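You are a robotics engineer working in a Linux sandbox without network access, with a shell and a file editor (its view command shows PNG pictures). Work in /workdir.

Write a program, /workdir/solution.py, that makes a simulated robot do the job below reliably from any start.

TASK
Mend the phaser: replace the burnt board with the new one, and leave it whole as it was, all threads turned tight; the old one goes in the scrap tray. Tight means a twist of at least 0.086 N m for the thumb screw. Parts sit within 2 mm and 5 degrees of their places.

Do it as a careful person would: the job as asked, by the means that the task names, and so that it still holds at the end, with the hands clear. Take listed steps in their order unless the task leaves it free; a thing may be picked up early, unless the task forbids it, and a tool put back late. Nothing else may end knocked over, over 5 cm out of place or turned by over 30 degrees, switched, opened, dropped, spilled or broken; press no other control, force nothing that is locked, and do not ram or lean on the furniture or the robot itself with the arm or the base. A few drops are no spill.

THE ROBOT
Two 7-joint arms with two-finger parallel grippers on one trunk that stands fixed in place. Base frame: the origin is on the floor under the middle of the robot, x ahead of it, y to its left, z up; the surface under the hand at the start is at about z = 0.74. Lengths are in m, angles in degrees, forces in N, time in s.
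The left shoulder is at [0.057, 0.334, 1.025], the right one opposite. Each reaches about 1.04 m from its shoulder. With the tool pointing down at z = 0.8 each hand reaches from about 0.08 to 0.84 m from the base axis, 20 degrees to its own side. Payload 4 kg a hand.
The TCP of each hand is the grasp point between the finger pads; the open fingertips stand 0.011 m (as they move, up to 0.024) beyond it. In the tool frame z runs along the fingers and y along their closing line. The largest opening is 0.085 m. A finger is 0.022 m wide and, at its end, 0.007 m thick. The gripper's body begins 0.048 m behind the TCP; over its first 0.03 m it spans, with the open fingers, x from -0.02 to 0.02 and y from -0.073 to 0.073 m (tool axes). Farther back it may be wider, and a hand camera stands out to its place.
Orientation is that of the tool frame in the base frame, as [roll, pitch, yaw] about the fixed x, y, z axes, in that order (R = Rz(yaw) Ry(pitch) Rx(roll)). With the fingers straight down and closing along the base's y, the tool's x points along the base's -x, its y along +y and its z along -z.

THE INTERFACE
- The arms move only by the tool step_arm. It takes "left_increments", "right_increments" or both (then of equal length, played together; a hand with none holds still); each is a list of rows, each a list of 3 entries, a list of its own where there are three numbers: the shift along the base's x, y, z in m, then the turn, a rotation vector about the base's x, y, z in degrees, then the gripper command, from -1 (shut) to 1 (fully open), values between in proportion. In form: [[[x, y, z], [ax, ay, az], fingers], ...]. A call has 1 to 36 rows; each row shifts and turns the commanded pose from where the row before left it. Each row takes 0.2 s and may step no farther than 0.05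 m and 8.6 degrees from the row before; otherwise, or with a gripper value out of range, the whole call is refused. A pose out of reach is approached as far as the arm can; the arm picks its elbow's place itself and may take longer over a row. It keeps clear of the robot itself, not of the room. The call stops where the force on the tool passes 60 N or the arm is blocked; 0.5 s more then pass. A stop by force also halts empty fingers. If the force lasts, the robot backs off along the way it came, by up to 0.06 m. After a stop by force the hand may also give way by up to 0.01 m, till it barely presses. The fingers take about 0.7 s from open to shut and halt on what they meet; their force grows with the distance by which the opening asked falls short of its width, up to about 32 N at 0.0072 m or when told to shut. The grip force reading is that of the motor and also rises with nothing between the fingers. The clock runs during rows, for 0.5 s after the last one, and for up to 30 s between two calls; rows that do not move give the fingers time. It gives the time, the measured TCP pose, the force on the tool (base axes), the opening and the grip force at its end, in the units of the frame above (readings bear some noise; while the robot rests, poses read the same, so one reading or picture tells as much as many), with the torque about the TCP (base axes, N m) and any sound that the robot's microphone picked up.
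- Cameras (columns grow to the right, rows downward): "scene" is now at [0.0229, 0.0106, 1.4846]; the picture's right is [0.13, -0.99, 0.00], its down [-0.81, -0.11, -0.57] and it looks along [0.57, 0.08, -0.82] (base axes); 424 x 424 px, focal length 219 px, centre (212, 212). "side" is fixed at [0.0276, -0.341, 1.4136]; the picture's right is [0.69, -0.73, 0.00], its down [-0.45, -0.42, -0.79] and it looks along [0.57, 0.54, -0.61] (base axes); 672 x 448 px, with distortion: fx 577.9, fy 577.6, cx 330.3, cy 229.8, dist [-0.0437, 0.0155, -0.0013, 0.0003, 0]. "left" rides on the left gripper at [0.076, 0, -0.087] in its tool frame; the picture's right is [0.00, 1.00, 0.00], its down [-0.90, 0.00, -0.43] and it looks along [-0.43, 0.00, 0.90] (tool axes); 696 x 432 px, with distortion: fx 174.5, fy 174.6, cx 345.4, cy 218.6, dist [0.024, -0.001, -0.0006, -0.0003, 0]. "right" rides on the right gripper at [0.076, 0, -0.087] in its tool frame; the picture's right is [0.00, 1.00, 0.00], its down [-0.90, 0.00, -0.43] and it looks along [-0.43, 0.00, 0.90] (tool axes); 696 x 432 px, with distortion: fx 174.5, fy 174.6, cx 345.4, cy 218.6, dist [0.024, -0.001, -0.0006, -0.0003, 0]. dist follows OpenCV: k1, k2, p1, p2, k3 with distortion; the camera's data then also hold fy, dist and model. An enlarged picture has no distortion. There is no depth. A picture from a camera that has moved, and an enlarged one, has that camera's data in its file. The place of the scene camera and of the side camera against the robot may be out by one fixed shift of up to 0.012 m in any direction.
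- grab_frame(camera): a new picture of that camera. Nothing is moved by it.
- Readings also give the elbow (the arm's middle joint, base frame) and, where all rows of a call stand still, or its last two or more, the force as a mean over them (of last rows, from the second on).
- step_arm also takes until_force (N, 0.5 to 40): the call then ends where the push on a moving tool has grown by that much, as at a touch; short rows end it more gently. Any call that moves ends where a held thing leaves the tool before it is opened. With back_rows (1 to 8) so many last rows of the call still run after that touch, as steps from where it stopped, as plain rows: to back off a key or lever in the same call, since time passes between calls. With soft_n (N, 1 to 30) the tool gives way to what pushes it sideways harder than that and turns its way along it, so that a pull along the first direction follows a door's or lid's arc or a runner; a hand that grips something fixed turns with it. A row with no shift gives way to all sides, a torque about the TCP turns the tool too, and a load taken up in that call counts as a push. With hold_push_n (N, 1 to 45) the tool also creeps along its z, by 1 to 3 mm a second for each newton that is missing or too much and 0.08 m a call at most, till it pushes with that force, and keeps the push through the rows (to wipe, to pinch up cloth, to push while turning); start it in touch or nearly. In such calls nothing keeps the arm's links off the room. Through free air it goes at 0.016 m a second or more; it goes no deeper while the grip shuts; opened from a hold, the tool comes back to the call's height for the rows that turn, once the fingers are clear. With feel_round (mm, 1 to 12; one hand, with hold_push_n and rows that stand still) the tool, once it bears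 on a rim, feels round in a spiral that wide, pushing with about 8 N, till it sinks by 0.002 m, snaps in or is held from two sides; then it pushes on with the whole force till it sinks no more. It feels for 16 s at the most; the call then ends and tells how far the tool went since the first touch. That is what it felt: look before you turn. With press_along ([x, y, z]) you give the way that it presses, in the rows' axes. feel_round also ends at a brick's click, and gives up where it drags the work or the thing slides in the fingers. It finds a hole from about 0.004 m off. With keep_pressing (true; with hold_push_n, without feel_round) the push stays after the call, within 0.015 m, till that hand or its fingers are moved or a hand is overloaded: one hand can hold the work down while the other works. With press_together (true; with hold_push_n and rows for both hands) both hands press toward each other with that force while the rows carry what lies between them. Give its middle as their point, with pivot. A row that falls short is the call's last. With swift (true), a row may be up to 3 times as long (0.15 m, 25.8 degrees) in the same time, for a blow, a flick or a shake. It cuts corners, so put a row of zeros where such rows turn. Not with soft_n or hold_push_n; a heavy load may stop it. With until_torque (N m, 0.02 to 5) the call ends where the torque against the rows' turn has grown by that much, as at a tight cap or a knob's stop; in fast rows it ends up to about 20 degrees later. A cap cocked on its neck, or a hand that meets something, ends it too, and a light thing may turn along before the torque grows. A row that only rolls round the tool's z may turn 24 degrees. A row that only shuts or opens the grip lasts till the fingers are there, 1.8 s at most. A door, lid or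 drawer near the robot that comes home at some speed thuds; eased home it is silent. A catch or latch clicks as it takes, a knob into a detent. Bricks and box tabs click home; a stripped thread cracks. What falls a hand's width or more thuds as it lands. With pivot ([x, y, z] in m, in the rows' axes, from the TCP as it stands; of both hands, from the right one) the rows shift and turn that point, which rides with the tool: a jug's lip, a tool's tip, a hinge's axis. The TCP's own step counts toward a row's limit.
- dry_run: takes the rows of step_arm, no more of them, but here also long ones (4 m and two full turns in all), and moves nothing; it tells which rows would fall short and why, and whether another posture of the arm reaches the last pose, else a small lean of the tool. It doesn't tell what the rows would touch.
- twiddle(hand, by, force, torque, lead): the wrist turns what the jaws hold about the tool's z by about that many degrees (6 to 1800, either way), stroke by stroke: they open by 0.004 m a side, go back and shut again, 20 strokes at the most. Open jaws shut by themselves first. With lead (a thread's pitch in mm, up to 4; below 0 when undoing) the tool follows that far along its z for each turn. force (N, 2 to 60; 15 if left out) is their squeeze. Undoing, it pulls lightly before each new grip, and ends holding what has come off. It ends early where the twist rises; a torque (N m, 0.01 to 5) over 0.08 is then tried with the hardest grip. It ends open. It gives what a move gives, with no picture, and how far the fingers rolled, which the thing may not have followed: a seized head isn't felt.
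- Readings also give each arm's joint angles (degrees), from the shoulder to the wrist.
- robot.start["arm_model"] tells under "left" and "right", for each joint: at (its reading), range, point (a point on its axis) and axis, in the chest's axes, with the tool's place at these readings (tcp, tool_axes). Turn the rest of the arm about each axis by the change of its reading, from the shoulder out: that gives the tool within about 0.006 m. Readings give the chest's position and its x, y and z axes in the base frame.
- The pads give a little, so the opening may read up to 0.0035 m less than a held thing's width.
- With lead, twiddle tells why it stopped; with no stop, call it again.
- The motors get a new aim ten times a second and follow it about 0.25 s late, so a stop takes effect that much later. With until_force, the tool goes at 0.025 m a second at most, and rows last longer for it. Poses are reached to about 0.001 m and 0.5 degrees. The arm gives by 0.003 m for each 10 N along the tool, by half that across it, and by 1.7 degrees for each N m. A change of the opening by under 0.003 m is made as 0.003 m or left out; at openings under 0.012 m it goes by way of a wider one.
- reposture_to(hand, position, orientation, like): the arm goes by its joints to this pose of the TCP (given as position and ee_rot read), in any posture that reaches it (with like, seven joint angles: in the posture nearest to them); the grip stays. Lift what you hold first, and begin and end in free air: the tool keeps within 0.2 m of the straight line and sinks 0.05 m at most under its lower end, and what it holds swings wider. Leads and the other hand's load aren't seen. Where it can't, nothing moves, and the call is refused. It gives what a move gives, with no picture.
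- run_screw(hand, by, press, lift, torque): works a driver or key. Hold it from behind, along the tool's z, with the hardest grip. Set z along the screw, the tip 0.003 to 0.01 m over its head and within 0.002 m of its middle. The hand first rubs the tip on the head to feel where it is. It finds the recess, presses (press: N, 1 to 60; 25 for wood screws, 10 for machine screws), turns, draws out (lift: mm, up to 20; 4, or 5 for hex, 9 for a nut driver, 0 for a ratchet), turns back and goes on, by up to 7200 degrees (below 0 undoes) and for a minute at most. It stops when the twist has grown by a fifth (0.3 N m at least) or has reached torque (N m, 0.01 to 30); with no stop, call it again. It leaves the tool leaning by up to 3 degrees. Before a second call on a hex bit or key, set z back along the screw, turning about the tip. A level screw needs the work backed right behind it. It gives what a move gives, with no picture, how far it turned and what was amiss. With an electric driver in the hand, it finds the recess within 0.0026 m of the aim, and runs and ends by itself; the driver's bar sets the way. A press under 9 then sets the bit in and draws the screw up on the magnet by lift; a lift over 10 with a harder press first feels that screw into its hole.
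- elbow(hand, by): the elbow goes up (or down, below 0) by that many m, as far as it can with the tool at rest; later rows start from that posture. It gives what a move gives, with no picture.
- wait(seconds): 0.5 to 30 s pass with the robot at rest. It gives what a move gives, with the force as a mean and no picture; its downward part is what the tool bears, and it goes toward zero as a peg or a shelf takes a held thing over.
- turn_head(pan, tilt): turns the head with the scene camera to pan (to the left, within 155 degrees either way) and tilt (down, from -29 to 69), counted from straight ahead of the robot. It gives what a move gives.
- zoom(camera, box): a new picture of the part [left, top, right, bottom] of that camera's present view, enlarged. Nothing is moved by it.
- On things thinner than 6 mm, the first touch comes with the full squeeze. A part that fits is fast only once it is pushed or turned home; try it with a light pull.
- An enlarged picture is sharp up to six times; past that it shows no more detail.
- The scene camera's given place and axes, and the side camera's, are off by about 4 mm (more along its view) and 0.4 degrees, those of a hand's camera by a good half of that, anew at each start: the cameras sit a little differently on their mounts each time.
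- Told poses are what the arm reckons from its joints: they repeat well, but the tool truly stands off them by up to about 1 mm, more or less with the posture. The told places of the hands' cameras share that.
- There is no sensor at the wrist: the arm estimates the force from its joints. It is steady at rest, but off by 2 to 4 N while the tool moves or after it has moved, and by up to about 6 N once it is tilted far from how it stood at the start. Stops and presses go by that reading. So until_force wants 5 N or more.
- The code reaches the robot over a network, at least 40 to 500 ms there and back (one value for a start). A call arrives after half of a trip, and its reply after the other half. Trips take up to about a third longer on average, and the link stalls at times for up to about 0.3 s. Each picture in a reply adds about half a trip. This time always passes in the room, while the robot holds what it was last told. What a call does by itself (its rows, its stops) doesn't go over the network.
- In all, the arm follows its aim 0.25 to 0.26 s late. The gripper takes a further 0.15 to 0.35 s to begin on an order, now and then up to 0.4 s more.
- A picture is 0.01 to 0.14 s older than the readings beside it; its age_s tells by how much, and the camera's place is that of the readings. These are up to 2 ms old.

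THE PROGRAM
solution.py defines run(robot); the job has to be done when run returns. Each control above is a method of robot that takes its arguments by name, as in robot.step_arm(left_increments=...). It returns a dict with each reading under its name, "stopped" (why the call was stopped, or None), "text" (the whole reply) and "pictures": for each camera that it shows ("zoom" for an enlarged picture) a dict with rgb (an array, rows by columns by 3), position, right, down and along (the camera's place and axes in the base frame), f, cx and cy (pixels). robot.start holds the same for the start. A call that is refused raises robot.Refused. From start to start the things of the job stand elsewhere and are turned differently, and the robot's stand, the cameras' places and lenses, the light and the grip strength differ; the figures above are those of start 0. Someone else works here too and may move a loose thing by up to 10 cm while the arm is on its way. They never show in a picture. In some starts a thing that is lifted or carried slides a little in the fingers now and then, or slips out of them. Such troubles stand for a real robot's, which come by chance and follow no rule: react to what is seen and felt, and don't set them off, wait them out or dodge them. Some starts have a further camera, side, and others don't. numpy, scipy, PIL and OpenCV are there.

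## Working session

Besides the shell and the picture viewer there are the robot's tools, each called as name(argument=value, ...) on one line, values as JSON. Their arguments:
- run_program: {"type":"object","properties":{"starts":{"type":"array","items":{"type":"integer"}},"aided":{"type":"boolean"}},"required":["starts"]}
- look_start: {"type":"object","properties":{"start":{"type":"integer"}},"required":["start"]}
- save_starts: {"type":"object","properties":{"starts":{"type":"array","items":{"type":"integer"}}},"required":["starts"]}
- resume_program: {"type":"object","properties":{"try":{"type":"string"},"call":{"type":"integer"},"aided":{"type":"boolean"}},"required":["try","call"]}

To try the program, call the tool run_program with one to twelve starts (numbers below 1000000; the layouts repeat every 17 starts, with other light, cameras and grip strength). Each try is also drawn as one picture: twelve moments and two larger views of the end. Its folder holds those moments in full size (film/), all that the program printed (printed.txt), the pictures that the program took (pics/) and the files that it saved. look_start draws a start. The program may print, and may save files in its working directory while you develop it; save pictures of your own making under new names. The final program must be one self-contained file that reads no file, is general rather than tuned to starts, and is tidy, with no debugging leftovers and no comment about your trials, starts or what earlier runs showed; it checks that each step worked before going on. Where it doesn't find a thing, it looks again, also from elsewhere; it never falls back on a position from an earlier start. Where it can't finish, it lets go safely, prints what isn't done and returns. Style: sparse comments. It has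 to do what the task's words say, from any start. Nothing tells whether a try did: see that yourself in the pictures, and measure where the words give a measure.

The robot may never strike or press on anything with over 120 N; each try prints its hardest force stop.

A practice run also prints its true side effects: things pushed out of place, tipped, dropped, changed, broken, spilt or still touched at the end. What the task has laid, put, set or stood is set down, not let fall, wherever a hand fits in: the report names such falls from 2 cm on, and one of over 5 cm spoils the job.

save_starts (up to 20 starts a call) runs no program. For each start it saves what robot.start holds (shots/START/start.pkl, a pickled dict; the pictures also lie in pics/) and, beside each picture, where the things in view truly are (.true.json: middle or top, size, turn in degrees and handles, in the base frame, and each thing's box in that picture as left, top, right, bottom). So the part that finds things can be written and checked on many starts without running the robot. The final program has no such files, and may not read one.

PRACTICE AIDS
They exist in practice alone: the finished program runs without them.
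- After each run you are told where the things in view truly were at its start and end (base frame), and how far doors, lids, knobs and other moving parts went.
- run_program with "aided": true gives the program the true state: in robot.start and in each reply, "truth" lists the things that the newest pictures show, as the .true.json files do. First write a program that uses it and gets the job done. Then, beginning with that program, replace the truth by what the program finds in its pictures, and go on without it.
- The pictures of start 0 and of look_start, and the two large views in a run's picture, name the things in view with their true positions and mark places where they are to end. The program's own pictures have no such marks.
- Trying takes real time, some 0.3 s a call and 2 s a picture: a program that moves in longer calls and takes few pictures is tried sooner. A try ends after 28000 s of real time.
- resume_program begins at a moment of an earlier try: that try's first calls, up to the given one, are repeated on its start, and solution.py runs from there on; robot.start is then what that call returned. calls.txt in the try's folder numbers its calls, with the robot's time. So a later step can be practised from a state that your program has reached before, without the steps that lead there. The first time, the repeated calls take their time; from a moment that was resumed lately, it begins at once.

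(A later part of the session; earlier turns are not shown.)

```bash
cd /workdir && wc -l src/*.py && cat src/a_head.py && cat src/c_hand.py
```

```text
   61 src/a_head.py
  213 src/b_see.py
  154 src/b_things.py
  187 src/c_hand.py
  548 src/d_job.py
 1163 total
"""Mend the phaser: open it, swap the burnt board for the new one, close it and tighten both thumb screws."""
from collections import namedtuple
from contextlib import suppress
from itertools import product

import cv2
import numpy as np
from scipy.optimize import least_squares
from scipy.spatial.transform import Rotation as Rot

TABLE = 0.74
UP = np.array([0.0, 0.0, 1.0])
DOWN = Rot.from_euler('xyz', [180, 0, 180], degrees=True)
TIP = 0.024     # from the TCP out to the fingertips
WRIST = 0.3335  # from the fingertips back to the wrist's centre
CAMERA = np.array([0.0757, 0, -0.0872 - TIP])  # from the fingertips, in tool axes
REACH = 0.726   # from the shoulder to the wrist's centre, with the elbow still bent


class Stuck(Exception):
    """The job can't go on."""


class Lost(Exception):
    """A thing has left the fingers or isn't where it was put. Carries the thing and its last pose."""


class Pose(namedtuple('Pose', 'xy z yaw')):
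    """Where a thing stands. At yaw 0 its long side runs along y."""

    def point(self, x=0.0, y=0.0, z=0.0):
        return at(self.xy + turned(self.yaw) @ [x, y], self.z + z)

    def moved(self, x=0.0, y=0.0, z=0.0):
        return Pose(self.point(x, y)[:2], self.z + z, self.yaw)


def turned(yaw):
    c, s = np.cos(np.radians(yaw)), np.sin(np.radians(yaw))
    return np.array([[c, -s], [s, c]])


def wrap(angle, period=360.0):
    return (angle + period / 2) % period - period / 2


def bearing(vector):
    return float(np.degrees(np.arctan2(vector[1], vector[0])))


def at(xy, z):
    return np.array([xy[0], xy[1], z])


def apart(a, b):
    return float(np.linalg.norm(np.asarray(a)[:2] - np.asarray(b)[:2]))


def attitude(yaw, lean=(0, 0)):
    """The tool pointing down, turned by yaw, then leant by a level rotation vector."""
    return Rot.from_rotvec([lean[0], lean[1], 0], degrees=True) * Rot.from_euler('z', yaw, degrees=True) * DOWN


Held = namedtuple('Held', 'thing offset yaw')


class Hand:
    """One arm. Its positions are those of the point between the fingertips."""

    def __init__(self, robot, side):
        self.robot, self.side = robot, side
        self.sign = 1 if side == 'left' else -1
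        self.shoulder = np.array([0.06, 0.335 * self.sign, 1.025])
        self.camera_shift = np.zeros(3)
        self.held = None
        self.read(robot.wait(seconds=0.5))
        self.opening = self.width
        self.sync()
        self.wide = View(robot.grab_frame(camera=side)['pictures'][side])
        self.camera_axes = self.rot.inv().apply(self.wide.axes)
        self.camera_offset = self.pos + self.rot.apply(CAMERA) - self.wide.position

    def read(self, reply):
        self.reply = reply
        self.rot = Rot.from_euler('xyz', reply[self.side + '_ee_rot'], degrees=True)
        self.pos = reply[self.side + '_position'] + TIP * self.rot.apply(UP)
        self.width, self.force = reply[self.side + '_width'], np.array(reply[self.side + '_wrist_force'])
        return reply

    def sync(self):
        """Take the measured pose for the commanded one."""
        self.aim, self.aim_rot = self.pos.copy(), self.rot
        tilt = np.cross(-UP, self.rot.apply(UP))[:2]
        self.lean = tilt * np.degrees(np.arcsin(min(np.linalg.norm(tilt), 1))) / max(np.linalg.norm(tilt), 1e-9)
        upright = Rot.from_rotvec([*-self.lean, 0], degrees=True) * self.rot * DOWN.inv()
        about = self.sign * (140 - self.reply[self.side + '_joint angles'][6])
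        self.yaw = about + wrap(upright.as_rotvec(degrees=True)[2] - about)

    def yaw_for(self, yaw, period=360.0):
        """The smallest equivalent of a yaw that the wrist can roll to, or None."""
        options = [y for y in wrap(yaw, period) + period * np.arange(-2, 3) if -15 <= y * self.sign <= 280]
        return min(options, key=abs, default=None)

    def reaches(self, point, lean=(0, 0)):
        return np.linalg.norm(point - WRIST * attitude(0, lean).apply(UP) - self.shoulder) <= REACH

    def lean_for(self, point, axis=None):
        """The least lean, about a given level axis or the best one, that brings a point within reach."""
        away = (point - self.shoulder)[:2]
        best = np.array([away[1], -away[0]]) / np.linalg.norm(away)
        axis = best if axis is None else axis * np.copysign(1, axis @ best)
        return next((angle * axis for angle in np.arange(0, 45, 0.25) if self.reaches(point, angle * axis)), 45 * axis)

    def row(self, point=None, rot=None):
        """The row that takes the commanded pose there."""
        point, rot = self.aim if point is None else point, self.aim_rot if rot is None else rot
        turn = np.round((rot * self.aim_rot.inv()).as_rotvec(degrees=True), 1)
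        rot = Rot.from_rotvec(turn, degrees=True) * self.aim_rot
        swing = TIP * (rot.apply(UP) - self.aim_rot.apply(UP))
        shift = np.round(point - self.aim - swing, 4)
        self.aim, self.aim_rot = self.aim + shift + swing, rot
        return [shift.tolist(), turn.tolist(), float(np.clip(self.opening / 0.0425 - 1, -1, 1))]

    def rows(self, point=None, yaw=None, lean=None, step=0.03, turn=8.0):
        start, yaw0, lean0 = self.aim.copy(), self.yaw, self.lean
        point = start if point is None else np.asarray(point, float)
        self.yaw = yaw0 if yaw is None else yaw
        self.lean = lean0 if lean is None else np.asarray(lean, float)
        angle = abs(self.yaw - yaw0) + np.linalg.norm(self.lean - lean0)
        count = max(1, int(np.ceil(max(np.linalg.norm(point - start) / step, angle / turn))))
        return [self.row(start + t * (point - start), attitude(yaw0 + t * (self.yaw - yaw0), lean0 + t * (self.lean - lean0)))
                for t in np.arange(1, count + 1) / count]

    def roll_rows(self, yaw, rise=0.0):
        """Quick rows that only roll about the tool's z."""
        count = max(1, int(np.ceil(abs(yaw - self.yaw) / 23.5)))
        turn, self.yaw = Rot.from_euler('z', (self.yaw - yaw) / count, degrees=True), yaw
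        return [self.row(point, self.aim_rot * turn) for point in np.linspace(self.aim, self.aim + rise * UP, count + 1)[1:]]

    def grip_row(self, opening):
        self.opening = opening
        return [self.row()]

    def play(self, rows, **options):
        """Run rows; tells whether they were stopped."""
        for first in range(0, len(rows), 36):
            stopped = self.read(self.robot.step_arm(**{self.side + '_increments': rows[first:first + 36]}, **options))['stopped']
            if stopped:
                self.sync()
            if self.held and (self.width < 0.008 or 'left the tool' in (stopped or '')):
                lost, self.held = Lost(self.held.thing, self.carried()), None
                raise lost
            if stopped:
                return True
        return False

    def go(self, rows):
        """Run rows to their end. An empty hand may be halted as it lifts off something, and then goes on."""
        goal = self.aim.copy(), self.yaw, self.lean
        if self.play(rows + [self.row()]):
            if 'left the tool' not in self.reply['stopped']:
                raise Stuck(f'the {self.side} arm was stopped ({self.reply["stopped"]})')
            self.move(*goal, step=0.01)

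    def move(self, point=None, yaw=None, lean=None, step=0.03):
        self.go(self.rows(point, yaw, lean, step))

    def roll(self, yaw):
        if abs(yaw - self.yaw) > 1:
            self.go(self.roll_rows(yaw))

    def grip(self, opening):
        if opening > 0:
            self.held = None
        self.play(self.grip_row(opening))

    def settle(self, point):
        """Go to a point and trim off what the arm misses it by."""
        self.move(point, step=0.01)
        for _ in range(3):
            if apart(self.pos, point) < 0.0003:
                break
            self.aim[:2] += 0.7 * (self.pos - self.aim)[:2]
            self.move(point)

    def touch(self, z, force=6, step=0.002):
        """Go down to a height; tells whether something was met first."""
        met = self.play(self.rows(at(self.aim, z), step=step), until_force=force)
        if self.pos[2] > self.aim[2] + 0.0012:
            met = True
            self.move(at(self.aim, self.pos[2]))
        return met

    def press(self, force, floor, give=0.0005):
        """Bear down with a force, or till a floor is reached. The bending arm also pushes sideways:
        steer against any skid, and give way by so many metres for each newton."""
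        start = self.pos.copy()
        for _ in range(15):
            if self.force[2] > force or self.pos[2] < floor:
                break
            self.move(self.aim + at(give * self.force + 0.6 * (start - self.pos), -0.003))

    def ease(self):
        self.move(self.pos, step=0.005)

    def wiggle(self, radius=0.002):
        """Circle out from the commanded place and back."""
        middle = self.aim.copy()
        radii = radius * np.interp(range(24), (-1, 9, 17, 23), (0, 1, 1, 0))
        self.go([self.row(middle + at(turned(45 * k) @ [r, 0], 0)) for k, r in enumerate(radii)])

    def twiddle(self, **options):
        self.read(self.robot.twiddle(hand=self.side, **options))
        self.sync()
        return self.reply['stopped'] or ''

    def hold(self, thing, pose):
        """Note where a gripped thing sits in the fingers."""
        self.held = Held(thing, self.rot.inv().apply(pose.point() - self.pos), pose.yaw - self.yaw)

    def clasp(self, thing, pose):
        """Shut the fingers on a thing; tells whether they found its width, and opens them again if not."""
        self.grip(0)
        if abs(self.width - thing.grasp.width) < 0.003:
            self.hold(thing, pose)
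        else:
            self.grip(thing.grasp.opening)
        return self.held is not None

    def carried(self):
        point = self.pos + self.rot.apply(self.held.offset)
        return Pose(point[:2], point[2], self.yaw + self.held.yaw)

    def grip_for(self, pose):
        """The fingertips' place, yaw and lean that bring the held thing to a pose, as level as it is now."""
        yaw = self.yaw_for(pose.yaw - self.held.yaw)
        yaw = self.yaw + wrap(pose.yaw - self.held.yaw - self.yaw) if yaw is None else yaw
        lean = turned(yaw - self.yaw) @ self.lean
        return pose.point() - attitude(yaw, lean).apply(self.held.offset), yaw, lean

    def look(self, point=None, half=None):
        """A picture from the hand's camera, enlarged round a point if one is given."""
        if point is None:
            picture = self.robot.grab_frame(camera=self.side)['pictures'][self.side]
        else:
            self.wide.position, self.wide.axes = self.pos + self.rot.apply(CAMERA), self.rot.apply(self.camera_axes)
            picture = self.robot.zoom(camera=self.side, box=self.wide.box(point, half))['pictures']['zoom']
        return View(picture, self.camera_offset + self.rot.apply(self.camera_shift), (self.pos - TIP * self.rot.apply(UP), self.rot, self.width))
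```

```bash
cd /workdir && cat src/d_job.py
```

```text
STROKE = 270.0
SEARCH = [np.zeros(2)] + [turned(angle) @ [radius, 0] for radius in (0.001, 0.002) for angle in (0, 180, 90, 270)]
TORQUE = 0.15
GRIPPED_PUSH, BARE_PUSH, BRACING = 19, 30, (22, 28, 34)


class Job:
    def __init__(self, robot):
        self.robot = robot
        self.right, self.left = self.hands = Hand(robot, 'right'), Hand(robot, 'left')
        self.pedal = None
        self.seen = {}

    # Moving about

    def park(self, hand):
        home = np.array([0.36, 0.36 * hand.sign, 1.03])
        if np.linalg.norm(hand.aim - home) > 0.01:
            if hand.aim[2] < RIM + 0.04:
                hand.move(at(hand.aim, RIM + 0.04))
            hand.roll(0)
            hand.move(home, 0, (0, 0), step=0.045)

    def travel(self, hand, goal, yaw=None, lean=None, hang=0.0, radius=0.05):
        """Cross the table low, rising only over the pedal, and stop above a goal."""
        self.park(self.left if hand is self.right else self.right)
        start, yaw0, lean0 = hand.aim.copy(), hand.yaw, hand.lean
        yaw, lean = yaw0 if yaw is None else yaw, lean0 if lean is None else np.asarray(lean, float)
        pace = 0.02 if hand.held else 0.035
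        count = int(np.ceil(max(np.linalg.norm(goal - start) / pace, (abs(yaw - yaw0) + np.linalg.norm(lean - lean0)) / 8, 1)))
        t = np.linspace(0, 1, count + 1)[:, None]
        path = start + t * (goal - start)
        local = np.abs((path[:, :2] - self.pedal.xy) @ turned(self.pedal.yaw)) - [0.05, 0.08]
        floor = hang + np.where(np.linalg.norm(np.maximum(local, 0), axis=1) < radius, RIM + 0.022, TABLE + 0.04)
        gaps = np.linalg.norm(path[:, None, :2] - path[None, :, :2], axis=-1)
        path[:, 2] = np.maximum(path[:, 2], (floor - np.maximum(gaps - pace, 0)).max(1))
        rows = hand.rows(path[0], step=0.01) if path[0, 2] > start[2] + 0.001 else []
        for point, share in zip(path[1:], t[1:, 0]):
            rows += hand.rows(point, yaw0 + share * (yaw - yaw0), lean0 + share * (lean - lean0), step=0.045, turn=8.4)
        hand.go(rows)

    def hover(self, hand, point, yaw=0.0):
        if abs(yaw - hand.yaw) > 40:
            hand.move(at(hand.aim, max(hand.aim[2], TABLE + 0.06)))
            hand.roll(yaw)
        self.travel(hand, point, yaw, hand.lean_for(point))

    def nearer(self, *points):
        """The hand that reaches all of these points with the least lean."""
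        return min(self.hands, key=lambda hand: max(np.linalg.norm(hand.lean_for(point)) for point in points))

    # Looking

    def overview(self, point=(0.55, 0.0), half=0.42):
        """An enlarged picture from the head, with both arms out of its way."""
        for hand in self.hands:
            self.park(hand)
        self.robot.turn_head(pan=bearing(point), tilt=50)
        wide = View(self.robot.grab_frame(camera='scene')['pictures']['scene'])
        return View(self.robot.zoom(camera='scene', box=wide.box(at(point, TABLE), half))['pictures']['zoom'])

    def find(self, thing, guess, within=0.45):
        """Search from the head, then with it turned, then from the hands."""
        def views():
            yield self.overview()
            yield self.overview(guess.xy, 0.25)
            for side in (1, -1):
                yield self.overview((0.55, 0.25 * side), 0.3)
            for hand in self.hands:
                hand.move([0.45, 0.12 * hand.sign, 1.03])
                yield hand.look(at(guess.xy, TABLE), 0.4)
                self.park(hand)

        for view in views():
            pose = spot(view, thing, guess, within)
            if pose and (self.pedal is None or pose.xy[0] < self.pedal.xy[0] + 0.19):
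                self.seen[thing.name] = pose
                return pose
        raise Stuck(f"the {thing.name} can't be found")

    def locate(self, hand, thing, guess=None):
        """Hover over a thing and measure it, following it if it has been moved."""
        guess = guess or self.seen[thing.name]
        for attempt in range(6):
            aside = turned(120 * attempt) @ [-0.025, 0] * (attempt > 1)
            self.hover(hand, at(guess.xy + aside, guess.z + 0.07))
            view = hand.look(guess.point(), thing.half)
            pose = measure(view, thing, guess)
            if pose and thing is NEW_BOARD:
                pose = long_end(view, pose)
            if pose and apart(pose.xy, guess.xy) < 0.02:
                self.seen[thing.name] = pose
                return pose
            guess = pose or spot(hand.look(), thing, guess, 0.14) or self.find(thing, guess)
        raise Stuck(f"the {thing.name} can't be made out")

    def both_sides(self, hand, pose, half, attempt):
        """Two views of a place from opposite sides."""
        hand.grip(0.085)
        self.hover(hand, at(pose.xy, PLATE_ON + 0.075 + 0.008 * attempt))
        views = []
        for yaw in (hand.sign * (180 - 10 * attempt), 0):
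            hand.roll(yaw)
            views.append(hand.look(pose.point(), half))
        return views

    def sight(self, hand, thing):
        """The rough pose of a thing that may lie askew and at any height."""
        guess = self.seen[thing.name]
        for attempt in range(4):
            pose = triangulate(self.both_sides(hand, guess._replace(z=TABLE + 0.03), 0.16, attempt), thing, guess)
            if pose and apart(pose.xy, guess.xy) < 0.03:
                self.seen[thing.name] = pose
                return pose
            guess = pose or self.find(thing, guess._replace(z=thing.down))
        raise Stuck(f"the {thing.name} can't be made out")

    def calibrate(self, hand):
        """Learn where the hand's camera truly sits on it."""
        guess = self.pedal._replace(z=PLATE_ON)
        for attempt in range(4):
            views = self.both_sides(hand, guess, 0.085, attempt)
            poses = [measure(view, PEDAL, guess, 0.008) for view in views]
            if all(poses) and abs(poses[0].z - poses[1].z) < 0.002:
                hand.camera_shift += camera_error(views, CLOSED, poses, PLATE_ON)
                return self.locate(hand, PEDAL, guess)._replace(z=RIM)
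        raise Stuck("the pedal can't be made out")

    def probe(self, hand, point, push=0):
        """Feel for a point with the shut fingers, and push on it if asked; tells how far above it they were stopped."""
        hand.grip(0)
        self.travel(hand, point + 0.012 * UP, lean=hand.lean_for(point + 0.012 * UP))
        if hand.touch(point[2] - 0.006) and push:
            hand.press(push, point[2] - 0.004)
            hand.ease()
        height = hand.pos[2] - 0.008 * np.sin(np.radians(np.linalg.norm(hand.lean))) - point[2]
        hand.move(hand.aim + 0.012 * UP)
        return height

    def see_case(self, hand):
        """Measure the open pedal from above."""
        for attempt in range(3):
            self.hover(hand, self.pedal.point(0.012 * attempt, SOCKETS_AT / 2, 0.07))
            view = hand.look(self.pedal.point(), 0.08)
            pose, share = fit(view, CASE, self.pedal, 0.004, 3)
            if share > 0.5:
                self.pedal = pose
                return view
        raise Stuck("the open pedal can't be made out")

    def free_spot(self, hands, radius):
        """The bare piece of table nearest to the pedal that these hands reach."""
        plan = Plan(self.overview(), self.pedal.xy, 0.45, TABLE, 0.004)
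        distance = np.linalg.norm(plan.grid[..., :2] - self.pedal.xy, axis=-1)
        before = plan.grid[..., 0] < self.pedal.xy[0]
        colour = np.dstack([plan.warm / 0.09, plan.yellow / 0.09, plan.light / 0.45])
        table = np.median(colour[plan.seen & before & (distance > 0.1) & (distance < 0.2)], axis=0)
        bare = plan.seen & (np.abs(colour - table).max(-1) < 1) & (np.abs(plan.light - cv2.medianBlur(plan.light, 5)) < 0.15)
        room = cv2.distanceTransform(np.pad(bare, 1).astype(np.uint8), cv2.DIST_L2, 5)[1:-1, 1:-1] * plan.cell
        fits = before & (room > radius + 0.025)
        for point in plan.grid[fits][np.argsort(distance[fits])]:
            if point[0] > 0.3 and all(hand.reaches(point + 0.1 * UP) for hand in hands):
                return point[:2]
        raise Stuck('there is no free place on the table')

    # Handling

    def pick(self, hand, thing, pose, yaw, lean):
        """Grip a thing that has just been measured; tells whether it is held."""
        grasp, loose = thing.grasp, pose.z == thing.down
        hand.grip(grasp.opening)
        hand.roll(yaw)
        hand.move(pose.point(z=grasp.grip + 0.022), yaw, lean)
        hand.touch(pose.z + grasp.grip, 8, 0.004)
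        low = hand.pos[2] < pose.z + grasp.grip + 0.004
        if low and (not loose or measure_near(hand.look(pose.point(), thing.half), thing, pose)):
            hand.settle(pose.point(z=grasp.grip))
            if hand.clasp(thing, pose):
                return True
        hand.move(pose.point(z=grasp.grip + 0.03))
        return False

    def pick_for(self, hand, thing, seat):
        """Pick a thing off the table in such a way that this hand can also seat it; tells whether it is held."""
        pose, ways = self.locate(hand, thing), []
        for flip, angle in product((0, 180), np.arange(-12, 12.1, 0.5)):
            start, end = hand.yaw_for(pose.yaw + flip), hand.yaw_for(seat.yaw + flip)
            if None not in (start, end):
                first, last = angle * turned(start)[:, 1], angle * turned(end)[:, 1]
                if hand.reaches(pose.point(z=0.05), first) and hand.reaches(at(seat.xy, RIM + 0.036), last):
                    ways.append((abs(angle) + abs(start) / 400 + abs(end) / 200, start, first))
        if ways:
            return self.pick(hand, thing, pose, *min(ways, key=lambda way: way[0])[1:])
        return self.lay_out(thing)

    def lay_out(self, thing):
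        """Move a thing that lies askew or awkwardly far off to a free place on the table."""
        place = self.free_spot(self.hands, thing.grasp.radius)
        in_case = thing is not PLATE and apart(self.seen[thing.name].xy, self.pedal.xy) < 0.03
        hand = self.right if in_case else self.nearer(self.seen[thing.name].point(z=0.05))
        pose = self.sight(hand, thing)
        lean = hand.lean_for(pose.point(z=0.03), turned(pose.yaw)[:, 1] if thing is PLATE else None)
        yaw = pose.yaw if thing is PLATE else self.pedal.yaw if in_case or not lean.any() else bearing(lean) - 90
        hand.grip(thing.grasp.opening + 0.008)
        self.hover(hand, at(pose.xy, RIM + 0.05), hand.yaw_for(yaw, 180))
        hand.move(pose.point(z=thing.grasp.top + 0.015), lean=lean)
        hand.touch(TABLE + 0.004)
        hand.move(hand.aim + 0.002 * UP)
        if hand.clasp(thing, pose._replace(z=hand.pos[2] - thing.grasp.grip)):
            if in_case and hand.pos[2] < RIM:
                self.unplug()
            self.set_down(hand, Pose(place, thing.down, pose.yaw), 0.025)
        return False

    def carry(self, hand, pose, above):
        grasp = hand.held.thing.grasp
        goal, yaw, lean = hand.grip_for(pose)
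        self.travel(hand, goal + above * UP, yaw, lean, grasp.grip + grasp.hang, grasp.radius)
        if hand.aim[2] > goal[2] + above + 0.002:
            hand.move(goal + above * UP, step=0.01)

    def carry_to(self, hand, holder, y, z, above):
        """Carry the held thing over a place in the block or the tray, following that if it has been moved."""
        for attempt in range(6):
            guess = self.seen[holder.name]
            self.carry(hand, guess.moved(0, y, z)._replace(yaw=0), above + 0.01 * attempt)
            pose = measure(hand.look(guess.point(), holder.half), holder, guess)
            self.seen[holder.name] = pose or spot(hand.look(), holder, guess, 0.14) or self.find(holder, guess)
            if pose and apart(pose.xy, guess.xy) < 0.02:
                return pose.moved(0, y, z)._replace(yaw=0)
        raise Stuck(f"the {holder.name} can't be made out")

    def check_grip(self, hand):
        """See where the held thing sits in the fingers now; tells whether it could be seen."""
        thing = hand.held.thing
        pose = measure_near(hand.look(hand.carried().point(), thing.half), thing, hand.carried())
        if pose:
            hand.hold(thing, pose)
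        return pose is not None

    def insert(self, hand, pose, depth, slack):
        """Lower the held part into its seat, trying round about if it catches; tells whether it got there."""
        goal, yaw, lean = hand.grip_for(pose)
        hand.move(goal + (depth + 0.004) * UP, yaw, lean, step=0.01)
        for offset in SEARCH:
            hand.settle(goal + at(offset, depth + 0.002))
            if not hand.touch(goal[2] - 0.005):
                break
            if hand.pos[2] < goal[2] + slack:
                return True
            hand.move(at(hand.aim, goal[2] + depth + 0.003))
        return False

    def plug_in(self, hand, seat):
        """Ease the held board's plugs into the sockets' mouths and push; tells whether they went in."""
        goal, yaw, lean = hand.grip_for(seat)
        hand.move(goal + 0.012 * UP, yaw, lean, step=0.01)
        for offset in SEARCH[:5]:
            hand.settle(goal + at(offset, 0.009))
            hand.move(goal + at(offset, 0.0035), step=0.001)
            hand.wiggle()
            hand.press(GRIPPED_PUSH, goal[2] + 0.002)
            hand.ease()
            if hand.pos[2] < goal[2] + 0.003:
                return True
            hand.move(goal + at(offset, 0.01), step=0.003)
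        return False

    def release(self, hand, thing):
        hand.grip(thing.grasp.opening)
        hand.move(hand.aim + 0.025 * UP)

    def set_down(self, hand, pose, above=0.012):
        """Carry the held thing to a place and let go of it where it stands."""
        thing = hand.held.thing
        self.carry(hand, pose, above)
        hand.touch(hand.grip_for(pose)[0][2] - 0.008)
        self.seen[thing.name] = hand.carried()._replace(z=pose.z)
        self.release(hand, thing)

    def put_back(self, hand):
        """Lay the held thing down where it came from, so that it can be taken afresh."""
        self.set_down(hand, self.seen[hand.held.thing.name])
        return False

    def retrieve(self, thing):
        """Look for a thing that has slipped out of the fingers; tells whether it lies flat on the table."""
        hand = self.nearer(self.seen[thing.name].point(z=0.05))
        pose = self.sight(hand, thing)
        if pose.z < thing.down + 0.008 and apart(pose.xy, self.seen[TRAY.name].xy) > 0.05:
            with suppress(Stuck):
                return self.locate(hand, thing, pose._replace(z=thing.down))
        return self.lay_out(thing)

    def patiently(self, step, *arguments):
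        """Repeat a step, which looks afresh each time, until it reports success."""
        for _ in range(8):
            try:
                if step(*arguments):
                    return
            except Lost as lost:
                thing, self.seen[thing.name] = lost.args
                if thing is not SCREW:
                    self.patiently(self.retrieve, thing)
        raise Stuck('it failed time and again')

    # The screws

    def screw_hand(self, side):
        return self.nearer(self.pedal.point(0, side * SCREW_AT, 0.025))

    def see_head(self, hand, guess, lean):
        """Measure a standing screw from just above it, or give None."""
        hand.grip(BY_HEAD.opening)
        hand.roll(0)
        self.travel(hand, guess.point(z=0.036), 0, lean)
        return measure_head(hand.look(guess.point(z=0.012), 0.04), guess)

    def strokes(self, hand, count, way):
        """Spin a loose screw, clockwise from above if way is 1, following its thread."""
        ends = sorted((0, hand.sign * STROKE), reverse=way > 0)
        for _ in range(count):
            rows = hand.grip_row(BY_HEAD.opening) + hand.roll_rows(ends[0]) + [hand.row()] + hand.grip_row(0)
            hand.go(rows + hand.roll_rows(ends[1], -way * PITCH * STROKE / 360))

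    def undo_screw(self, side):
        hand, seat = self.screw_hand(side), self.pedal.moved(0, side * SCREW_AT)._replace(z=PLATE_ON)
        lean = hand.lean_for(seat.point(z=0.02))
        screw = self.see_head(hand, seat, lean)
        if not screw or not self.pick(hand, SCREW, screw, 0, lean):
            return False
        hand.held = None
        self.strokes(hand, 8, -1)
        if not any('come off' in hand.twiddle(by=-720, lead=-PITCH * 1000) for _ in range(4)):
            raise Stuck("a thumb screw doesn't come out")
        hand.opening = 0
        hand.move(hand.aim + 0.012 * UP, step=0.004)
        hand.roll(0)
        hand.hold(SCREW, Pose(hand.pos[:2], hand.pos[2] - BY_HEAD.grip, 0))
        self.park_screw(hand, side)
        return True

    def park_screw(self, hand, side):
        """Stand the held screw in its hole in the block."""
        for _ in range(3):
            hole = self.carry_to(hand, BLOCK, side * PARKED_AT, 0, 0.045)
            self.check_grip(hand)
            if self.insert(hand, hole, SHANK, SHANK / 2):
                return self.release(hand, SCREW)
        raise Stuck("a thumb screw doesn't go into the block")

    def start_screw(self, hand, side):
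        """Take a screw from the block and stand it on its thread; gives the hole's pose, or None."""
        seat = self.pedal.moved(0, side * SCREW_AT)._replace(z=PLATE_ON, yaw=0)
        lean = hand.lean_for(seat.point(z=0.023))
        screw = self.see_head(hand, self.locate(hand, BLOCK).moved(0, side * PARKED_AT)._replace(yaw=0), lean)
        if not screw or not self.pick(hand, SCREW, screw, 0, lean):
            return None
        self.carry(hand, seat, 0.03)
        hole, share = fit(hand.look(seat.point(z=0.015), 0.04), HOLE, seat, 0.003, 0)
        hole = hole if share > 0.5 else seat
        if self.check_grip(hand) and self.insert(hand, hole.moved(z=THREAD), SHANK - THREAD, 0.0023):
            return hole
        return self.park_screw(hand, side)

    def fit_screw(self, side):
        hand = self.screw_hand(side)
        hole = self.start_screw(hand, side)
        if not hole:
            return False
        hand.grip(BY_HEAD.opening)
        hand.move(lean=hand.lean_for(hole.point(z=0.02)))
        hand.settle(hole.point(z=THREAD + BY_HEAD.grip))
        self.strokes(hand, 7, 1)
        if not any('torque asked' in hand.twiddle(by=900, lead=PITCH * 1000, torque=TORQUE) for _ in range(4)):
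            raise Stuck("a thumb screw doesn't tighten")
        self.release(hand, SCREW)
        if self.probe(hand, hole.point(z=HEAD_TOP)) < 0.002:
            return True
        self.patiently(self.undo_screw, side)
        return False

    # The plate

    def take_plate_off(self):
        if PLATE.name in self.seen:
            return True
        hand = self.nearer(self.pedal.point(z=0.04))
        place = Pose(self.free_spot([hand], BY_PAD.radius), PLATE_DOWN, self.pedal.yaw)
        hand.grip(0.085)
        plate = self.locate(hand, PEDAL)
        if not self.pick(hand, PLATE, plate, plate.yaw, hand.lean_for(plate.point(z=0.026), turned(plate.yaw)[:, 1])):
            return False
        self.set_down(hand, place)
        return True

    def put_plate_on(self):
        hand = self.nearer(self.seen[PLATE.name].point(z=0.05), self.pedal.point(z=0.04))
        hand.grip(0.085)
        self.see_case(hand)
        seat = self.pedal._replace(z=PLATE_ON)
        if not self.pick_for(hand, PLATE, seat):
            return False
        self.carry(hand, seat, 0.012)
        if not (self.check_grip(hand) and self.insert(hand, seat, 0.0025, 0.001)):
            return self.put_back(hand)
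        self.release(hand, PLATE)
        height = self.probe(hand, seat.point(z=BY_PAD.top))
        hand.grip(0.085)
        plate = self.locate(hand, PEDAL, seat)
        if height < 0.0017 and apart(plate.xy, seat.xy) < 0.004 and abs(plate.yaw - seat.yaw) < 3:
            self.pedal = plate._replace(z=RIM)
            return True
        del self.seen[PLATE.name]
        self.patiently(self.take_plate_off)
        return False

    # The boards

    def brace(self):
        """Set the left fingers on the pedal's rim, coming in low from its end."""
        hand, end = self.left, turned(self.pedal.yaw)[:, 1]
        yaw, lean = self.pedal.yaw + 90, -60 * turned(self.pedal.yaw)[:, 0]
        press = self.pedal.point(0, 0.047) + attitude(yaw, lean).apply([0.011, 0, 0.003])
        hand.opening = 0.049
        hand.move(press + at(0.08 * end, 0.07), yaw, lean, step=0.04)
        hand.move(press + 0.01 * UP, step=0.02)
        if not hand.touch(press[2] - 0.006):
            raise Stuck("the pedal's rim isn't felt")

    def unbrace(self):
        self.left.ease()
        self.left.move(self.left.aim + 0.012 * UP)
        self.left.move(self.left.aim + at(0.08 * turned(self.pedal.yaw)[:, 1], 0.06))
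        self.left.move([0.36, 0.36, 1.03], 0, (0, 0), step=0.045)

    def unplug(self):
        """Pull out the board that the right hand grips, while the left one holds the pedal down in its jig."""
        hand, start = self.right, self.right.aim.copy()
        self.brace()
        try:
            for force in BRACING:
                self.left.press(force, RIM - 0.015, give=0)
                hand.move(start + 0.016 * UP, step=0.002)
                popped = 'heard: pop' in hand.reply['text']
                case, share = fit(hand.look(self.pedal.point(), 0.08), CASE, self.pedal, 0.004, 3)
                if popped or (share > 0.45 and apart(case.xy, self.pedal.xy) < 0.003):
                    return
                hand.move(start, step=0.002)
        finally:
            self.unbrace()
        raise Stuck("a board doesn't come out of its sockets")

    def pull_burnt_board(self, hand):
        view = self.see_case(hand)
        seats = [self.pedal.moved(0, way * SOCKETS_AT, BOARD_IN - RIM) for way in (1, -1)]
        board = max(seats, key=lambda seat: fit(view, BOARD, seat, 0.001, 0)[1])
        if self.pick(hand, BURNT_BOARD, board, board.yaw, hand.lean_for(board.point(z=0.05), turned(board.yaw)[:, 1])):
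            self.unplug()

    def scrap_burnt_board(self):
        hand = self.right
        hand.grip(0.085)
        if BURNT_BOARD.name in self.seen:
            self.pick_for(hand, BURNT_BOARD, self.pedal)
        else:
            self.pull_burnt_board(hand)
        if not hand.held:
            return False
        place = self.carry_to(hand, TRAY, 0, BY_CAP.hang, 0.04)
        self.set_down(hand, place)
        hand.grip(0.085)
        if not spot(hand.look(place.point(), 0.08), SCRAP, place, 0.05):
            raise Lost(BURNT_BOARD, place)
        return True

    def see_sockets(self, hand):
        """The pose that a board takes in the empty sockets, with y toward the long one."""
        view = self.see_case(hand)
        for case in (self.pedal, self.pedal._replace(yaw=self.pedal.yaw + 180)):
            if fit(view, SOCKETS, case, 0.001, 0)[1] > 0.45:
                return case.moved(0, SOCKETS_AT, BOARD_IN - RIM)
        return None

    def fit_new_board(self):
        hand = self.nearer(self.seen[NEW_BOARD.name].point(z=0.05), self.pedal.point(z=0.036))
        hand.grip(0.05)
        seat = self.see_sockets(hand)
        if not seat or not self.pick_for(hand, NEW_BOARD, seat):
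            return False
        self.carry(hand, seat, 0.035)
        if not (self.check_grip(hand) and self.plug_in(hand, seat)):
            return self.put_back(hand)
        self.release(hand, NEW_BOARD)
        cap = seat.point(z=BY_CAP.top)
        hand = min((hand, *self.hands), key=lambda hand: np.linalg.norm(hand.lean_for(cap + 0.012 * UP)))
        for _ in range(2):
            self.probe(hand, cap, BARE_PUSH)
            if self.probe(hand, cap) < 0.001:
                return True
        raise Lost(NEW_BOARD, seat)

    # The whole job

    def look_round(self):
        self.pedal = self.find(PEDAL._replace(spot=spot_pedals), Pose(np.array([0.4, 0.0]), PLATE_ON, 0))._replace(z=RIM)
        view = self.overview()
        for thing in (BLOCK, TRAY, NEW_BOARD):
            guess = self.pedal._replace(z=thing.down)
            self.seen[thing.name] = spot(view, thing, guess, 0.45) or self.find(thing, guess)
        for hand in (self.left, self.right):
            self.pedal = self.calibrate(hand)
        return True

    def steps(self):
        return [('finding the parts', self.look_round),
                ('undoing the right screw', self.undo_screw, -1),
                ('undoing the left screw', self.undo_screw, 1),
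                ('taking the plate off', self.take_plate_off),
                ('scrapping the burnt board', self.scrap_burnt_board),
                ('fitting the new board', self.fit_new_board),
                ('putting the plate on', self.put_plate_on),
                ('tightening the left screw', self.fit_screw, 1),
                ('tightening the right screw', self.fit_screw, -1)]

    def withdraw(self):
        """Set down whatever is held, and take both hands clear."""
        for hand in self.hands:
            with suppress(Stuck, Lost, self.robot.Refused):
                if hand.held:
                    hand.touch(TABLE)
            with suppress(Stuck, self.robot.Refused):
                hand.grip(min(hand.width + 0.012, 0.085))
                self.park(hand)


def run(robot):
    job = Job(robot)
    steps = job.steps()
    try:
        while steps:
            job.patiently(*steps[0][1:])
            del steps[0]
    except (Stuck, robot.Refused) as trouble:
        print(f'Stopped: {trouble}. Not done: {", ".join(step[0] for step in steps)}.')
    job.withdraw()
```

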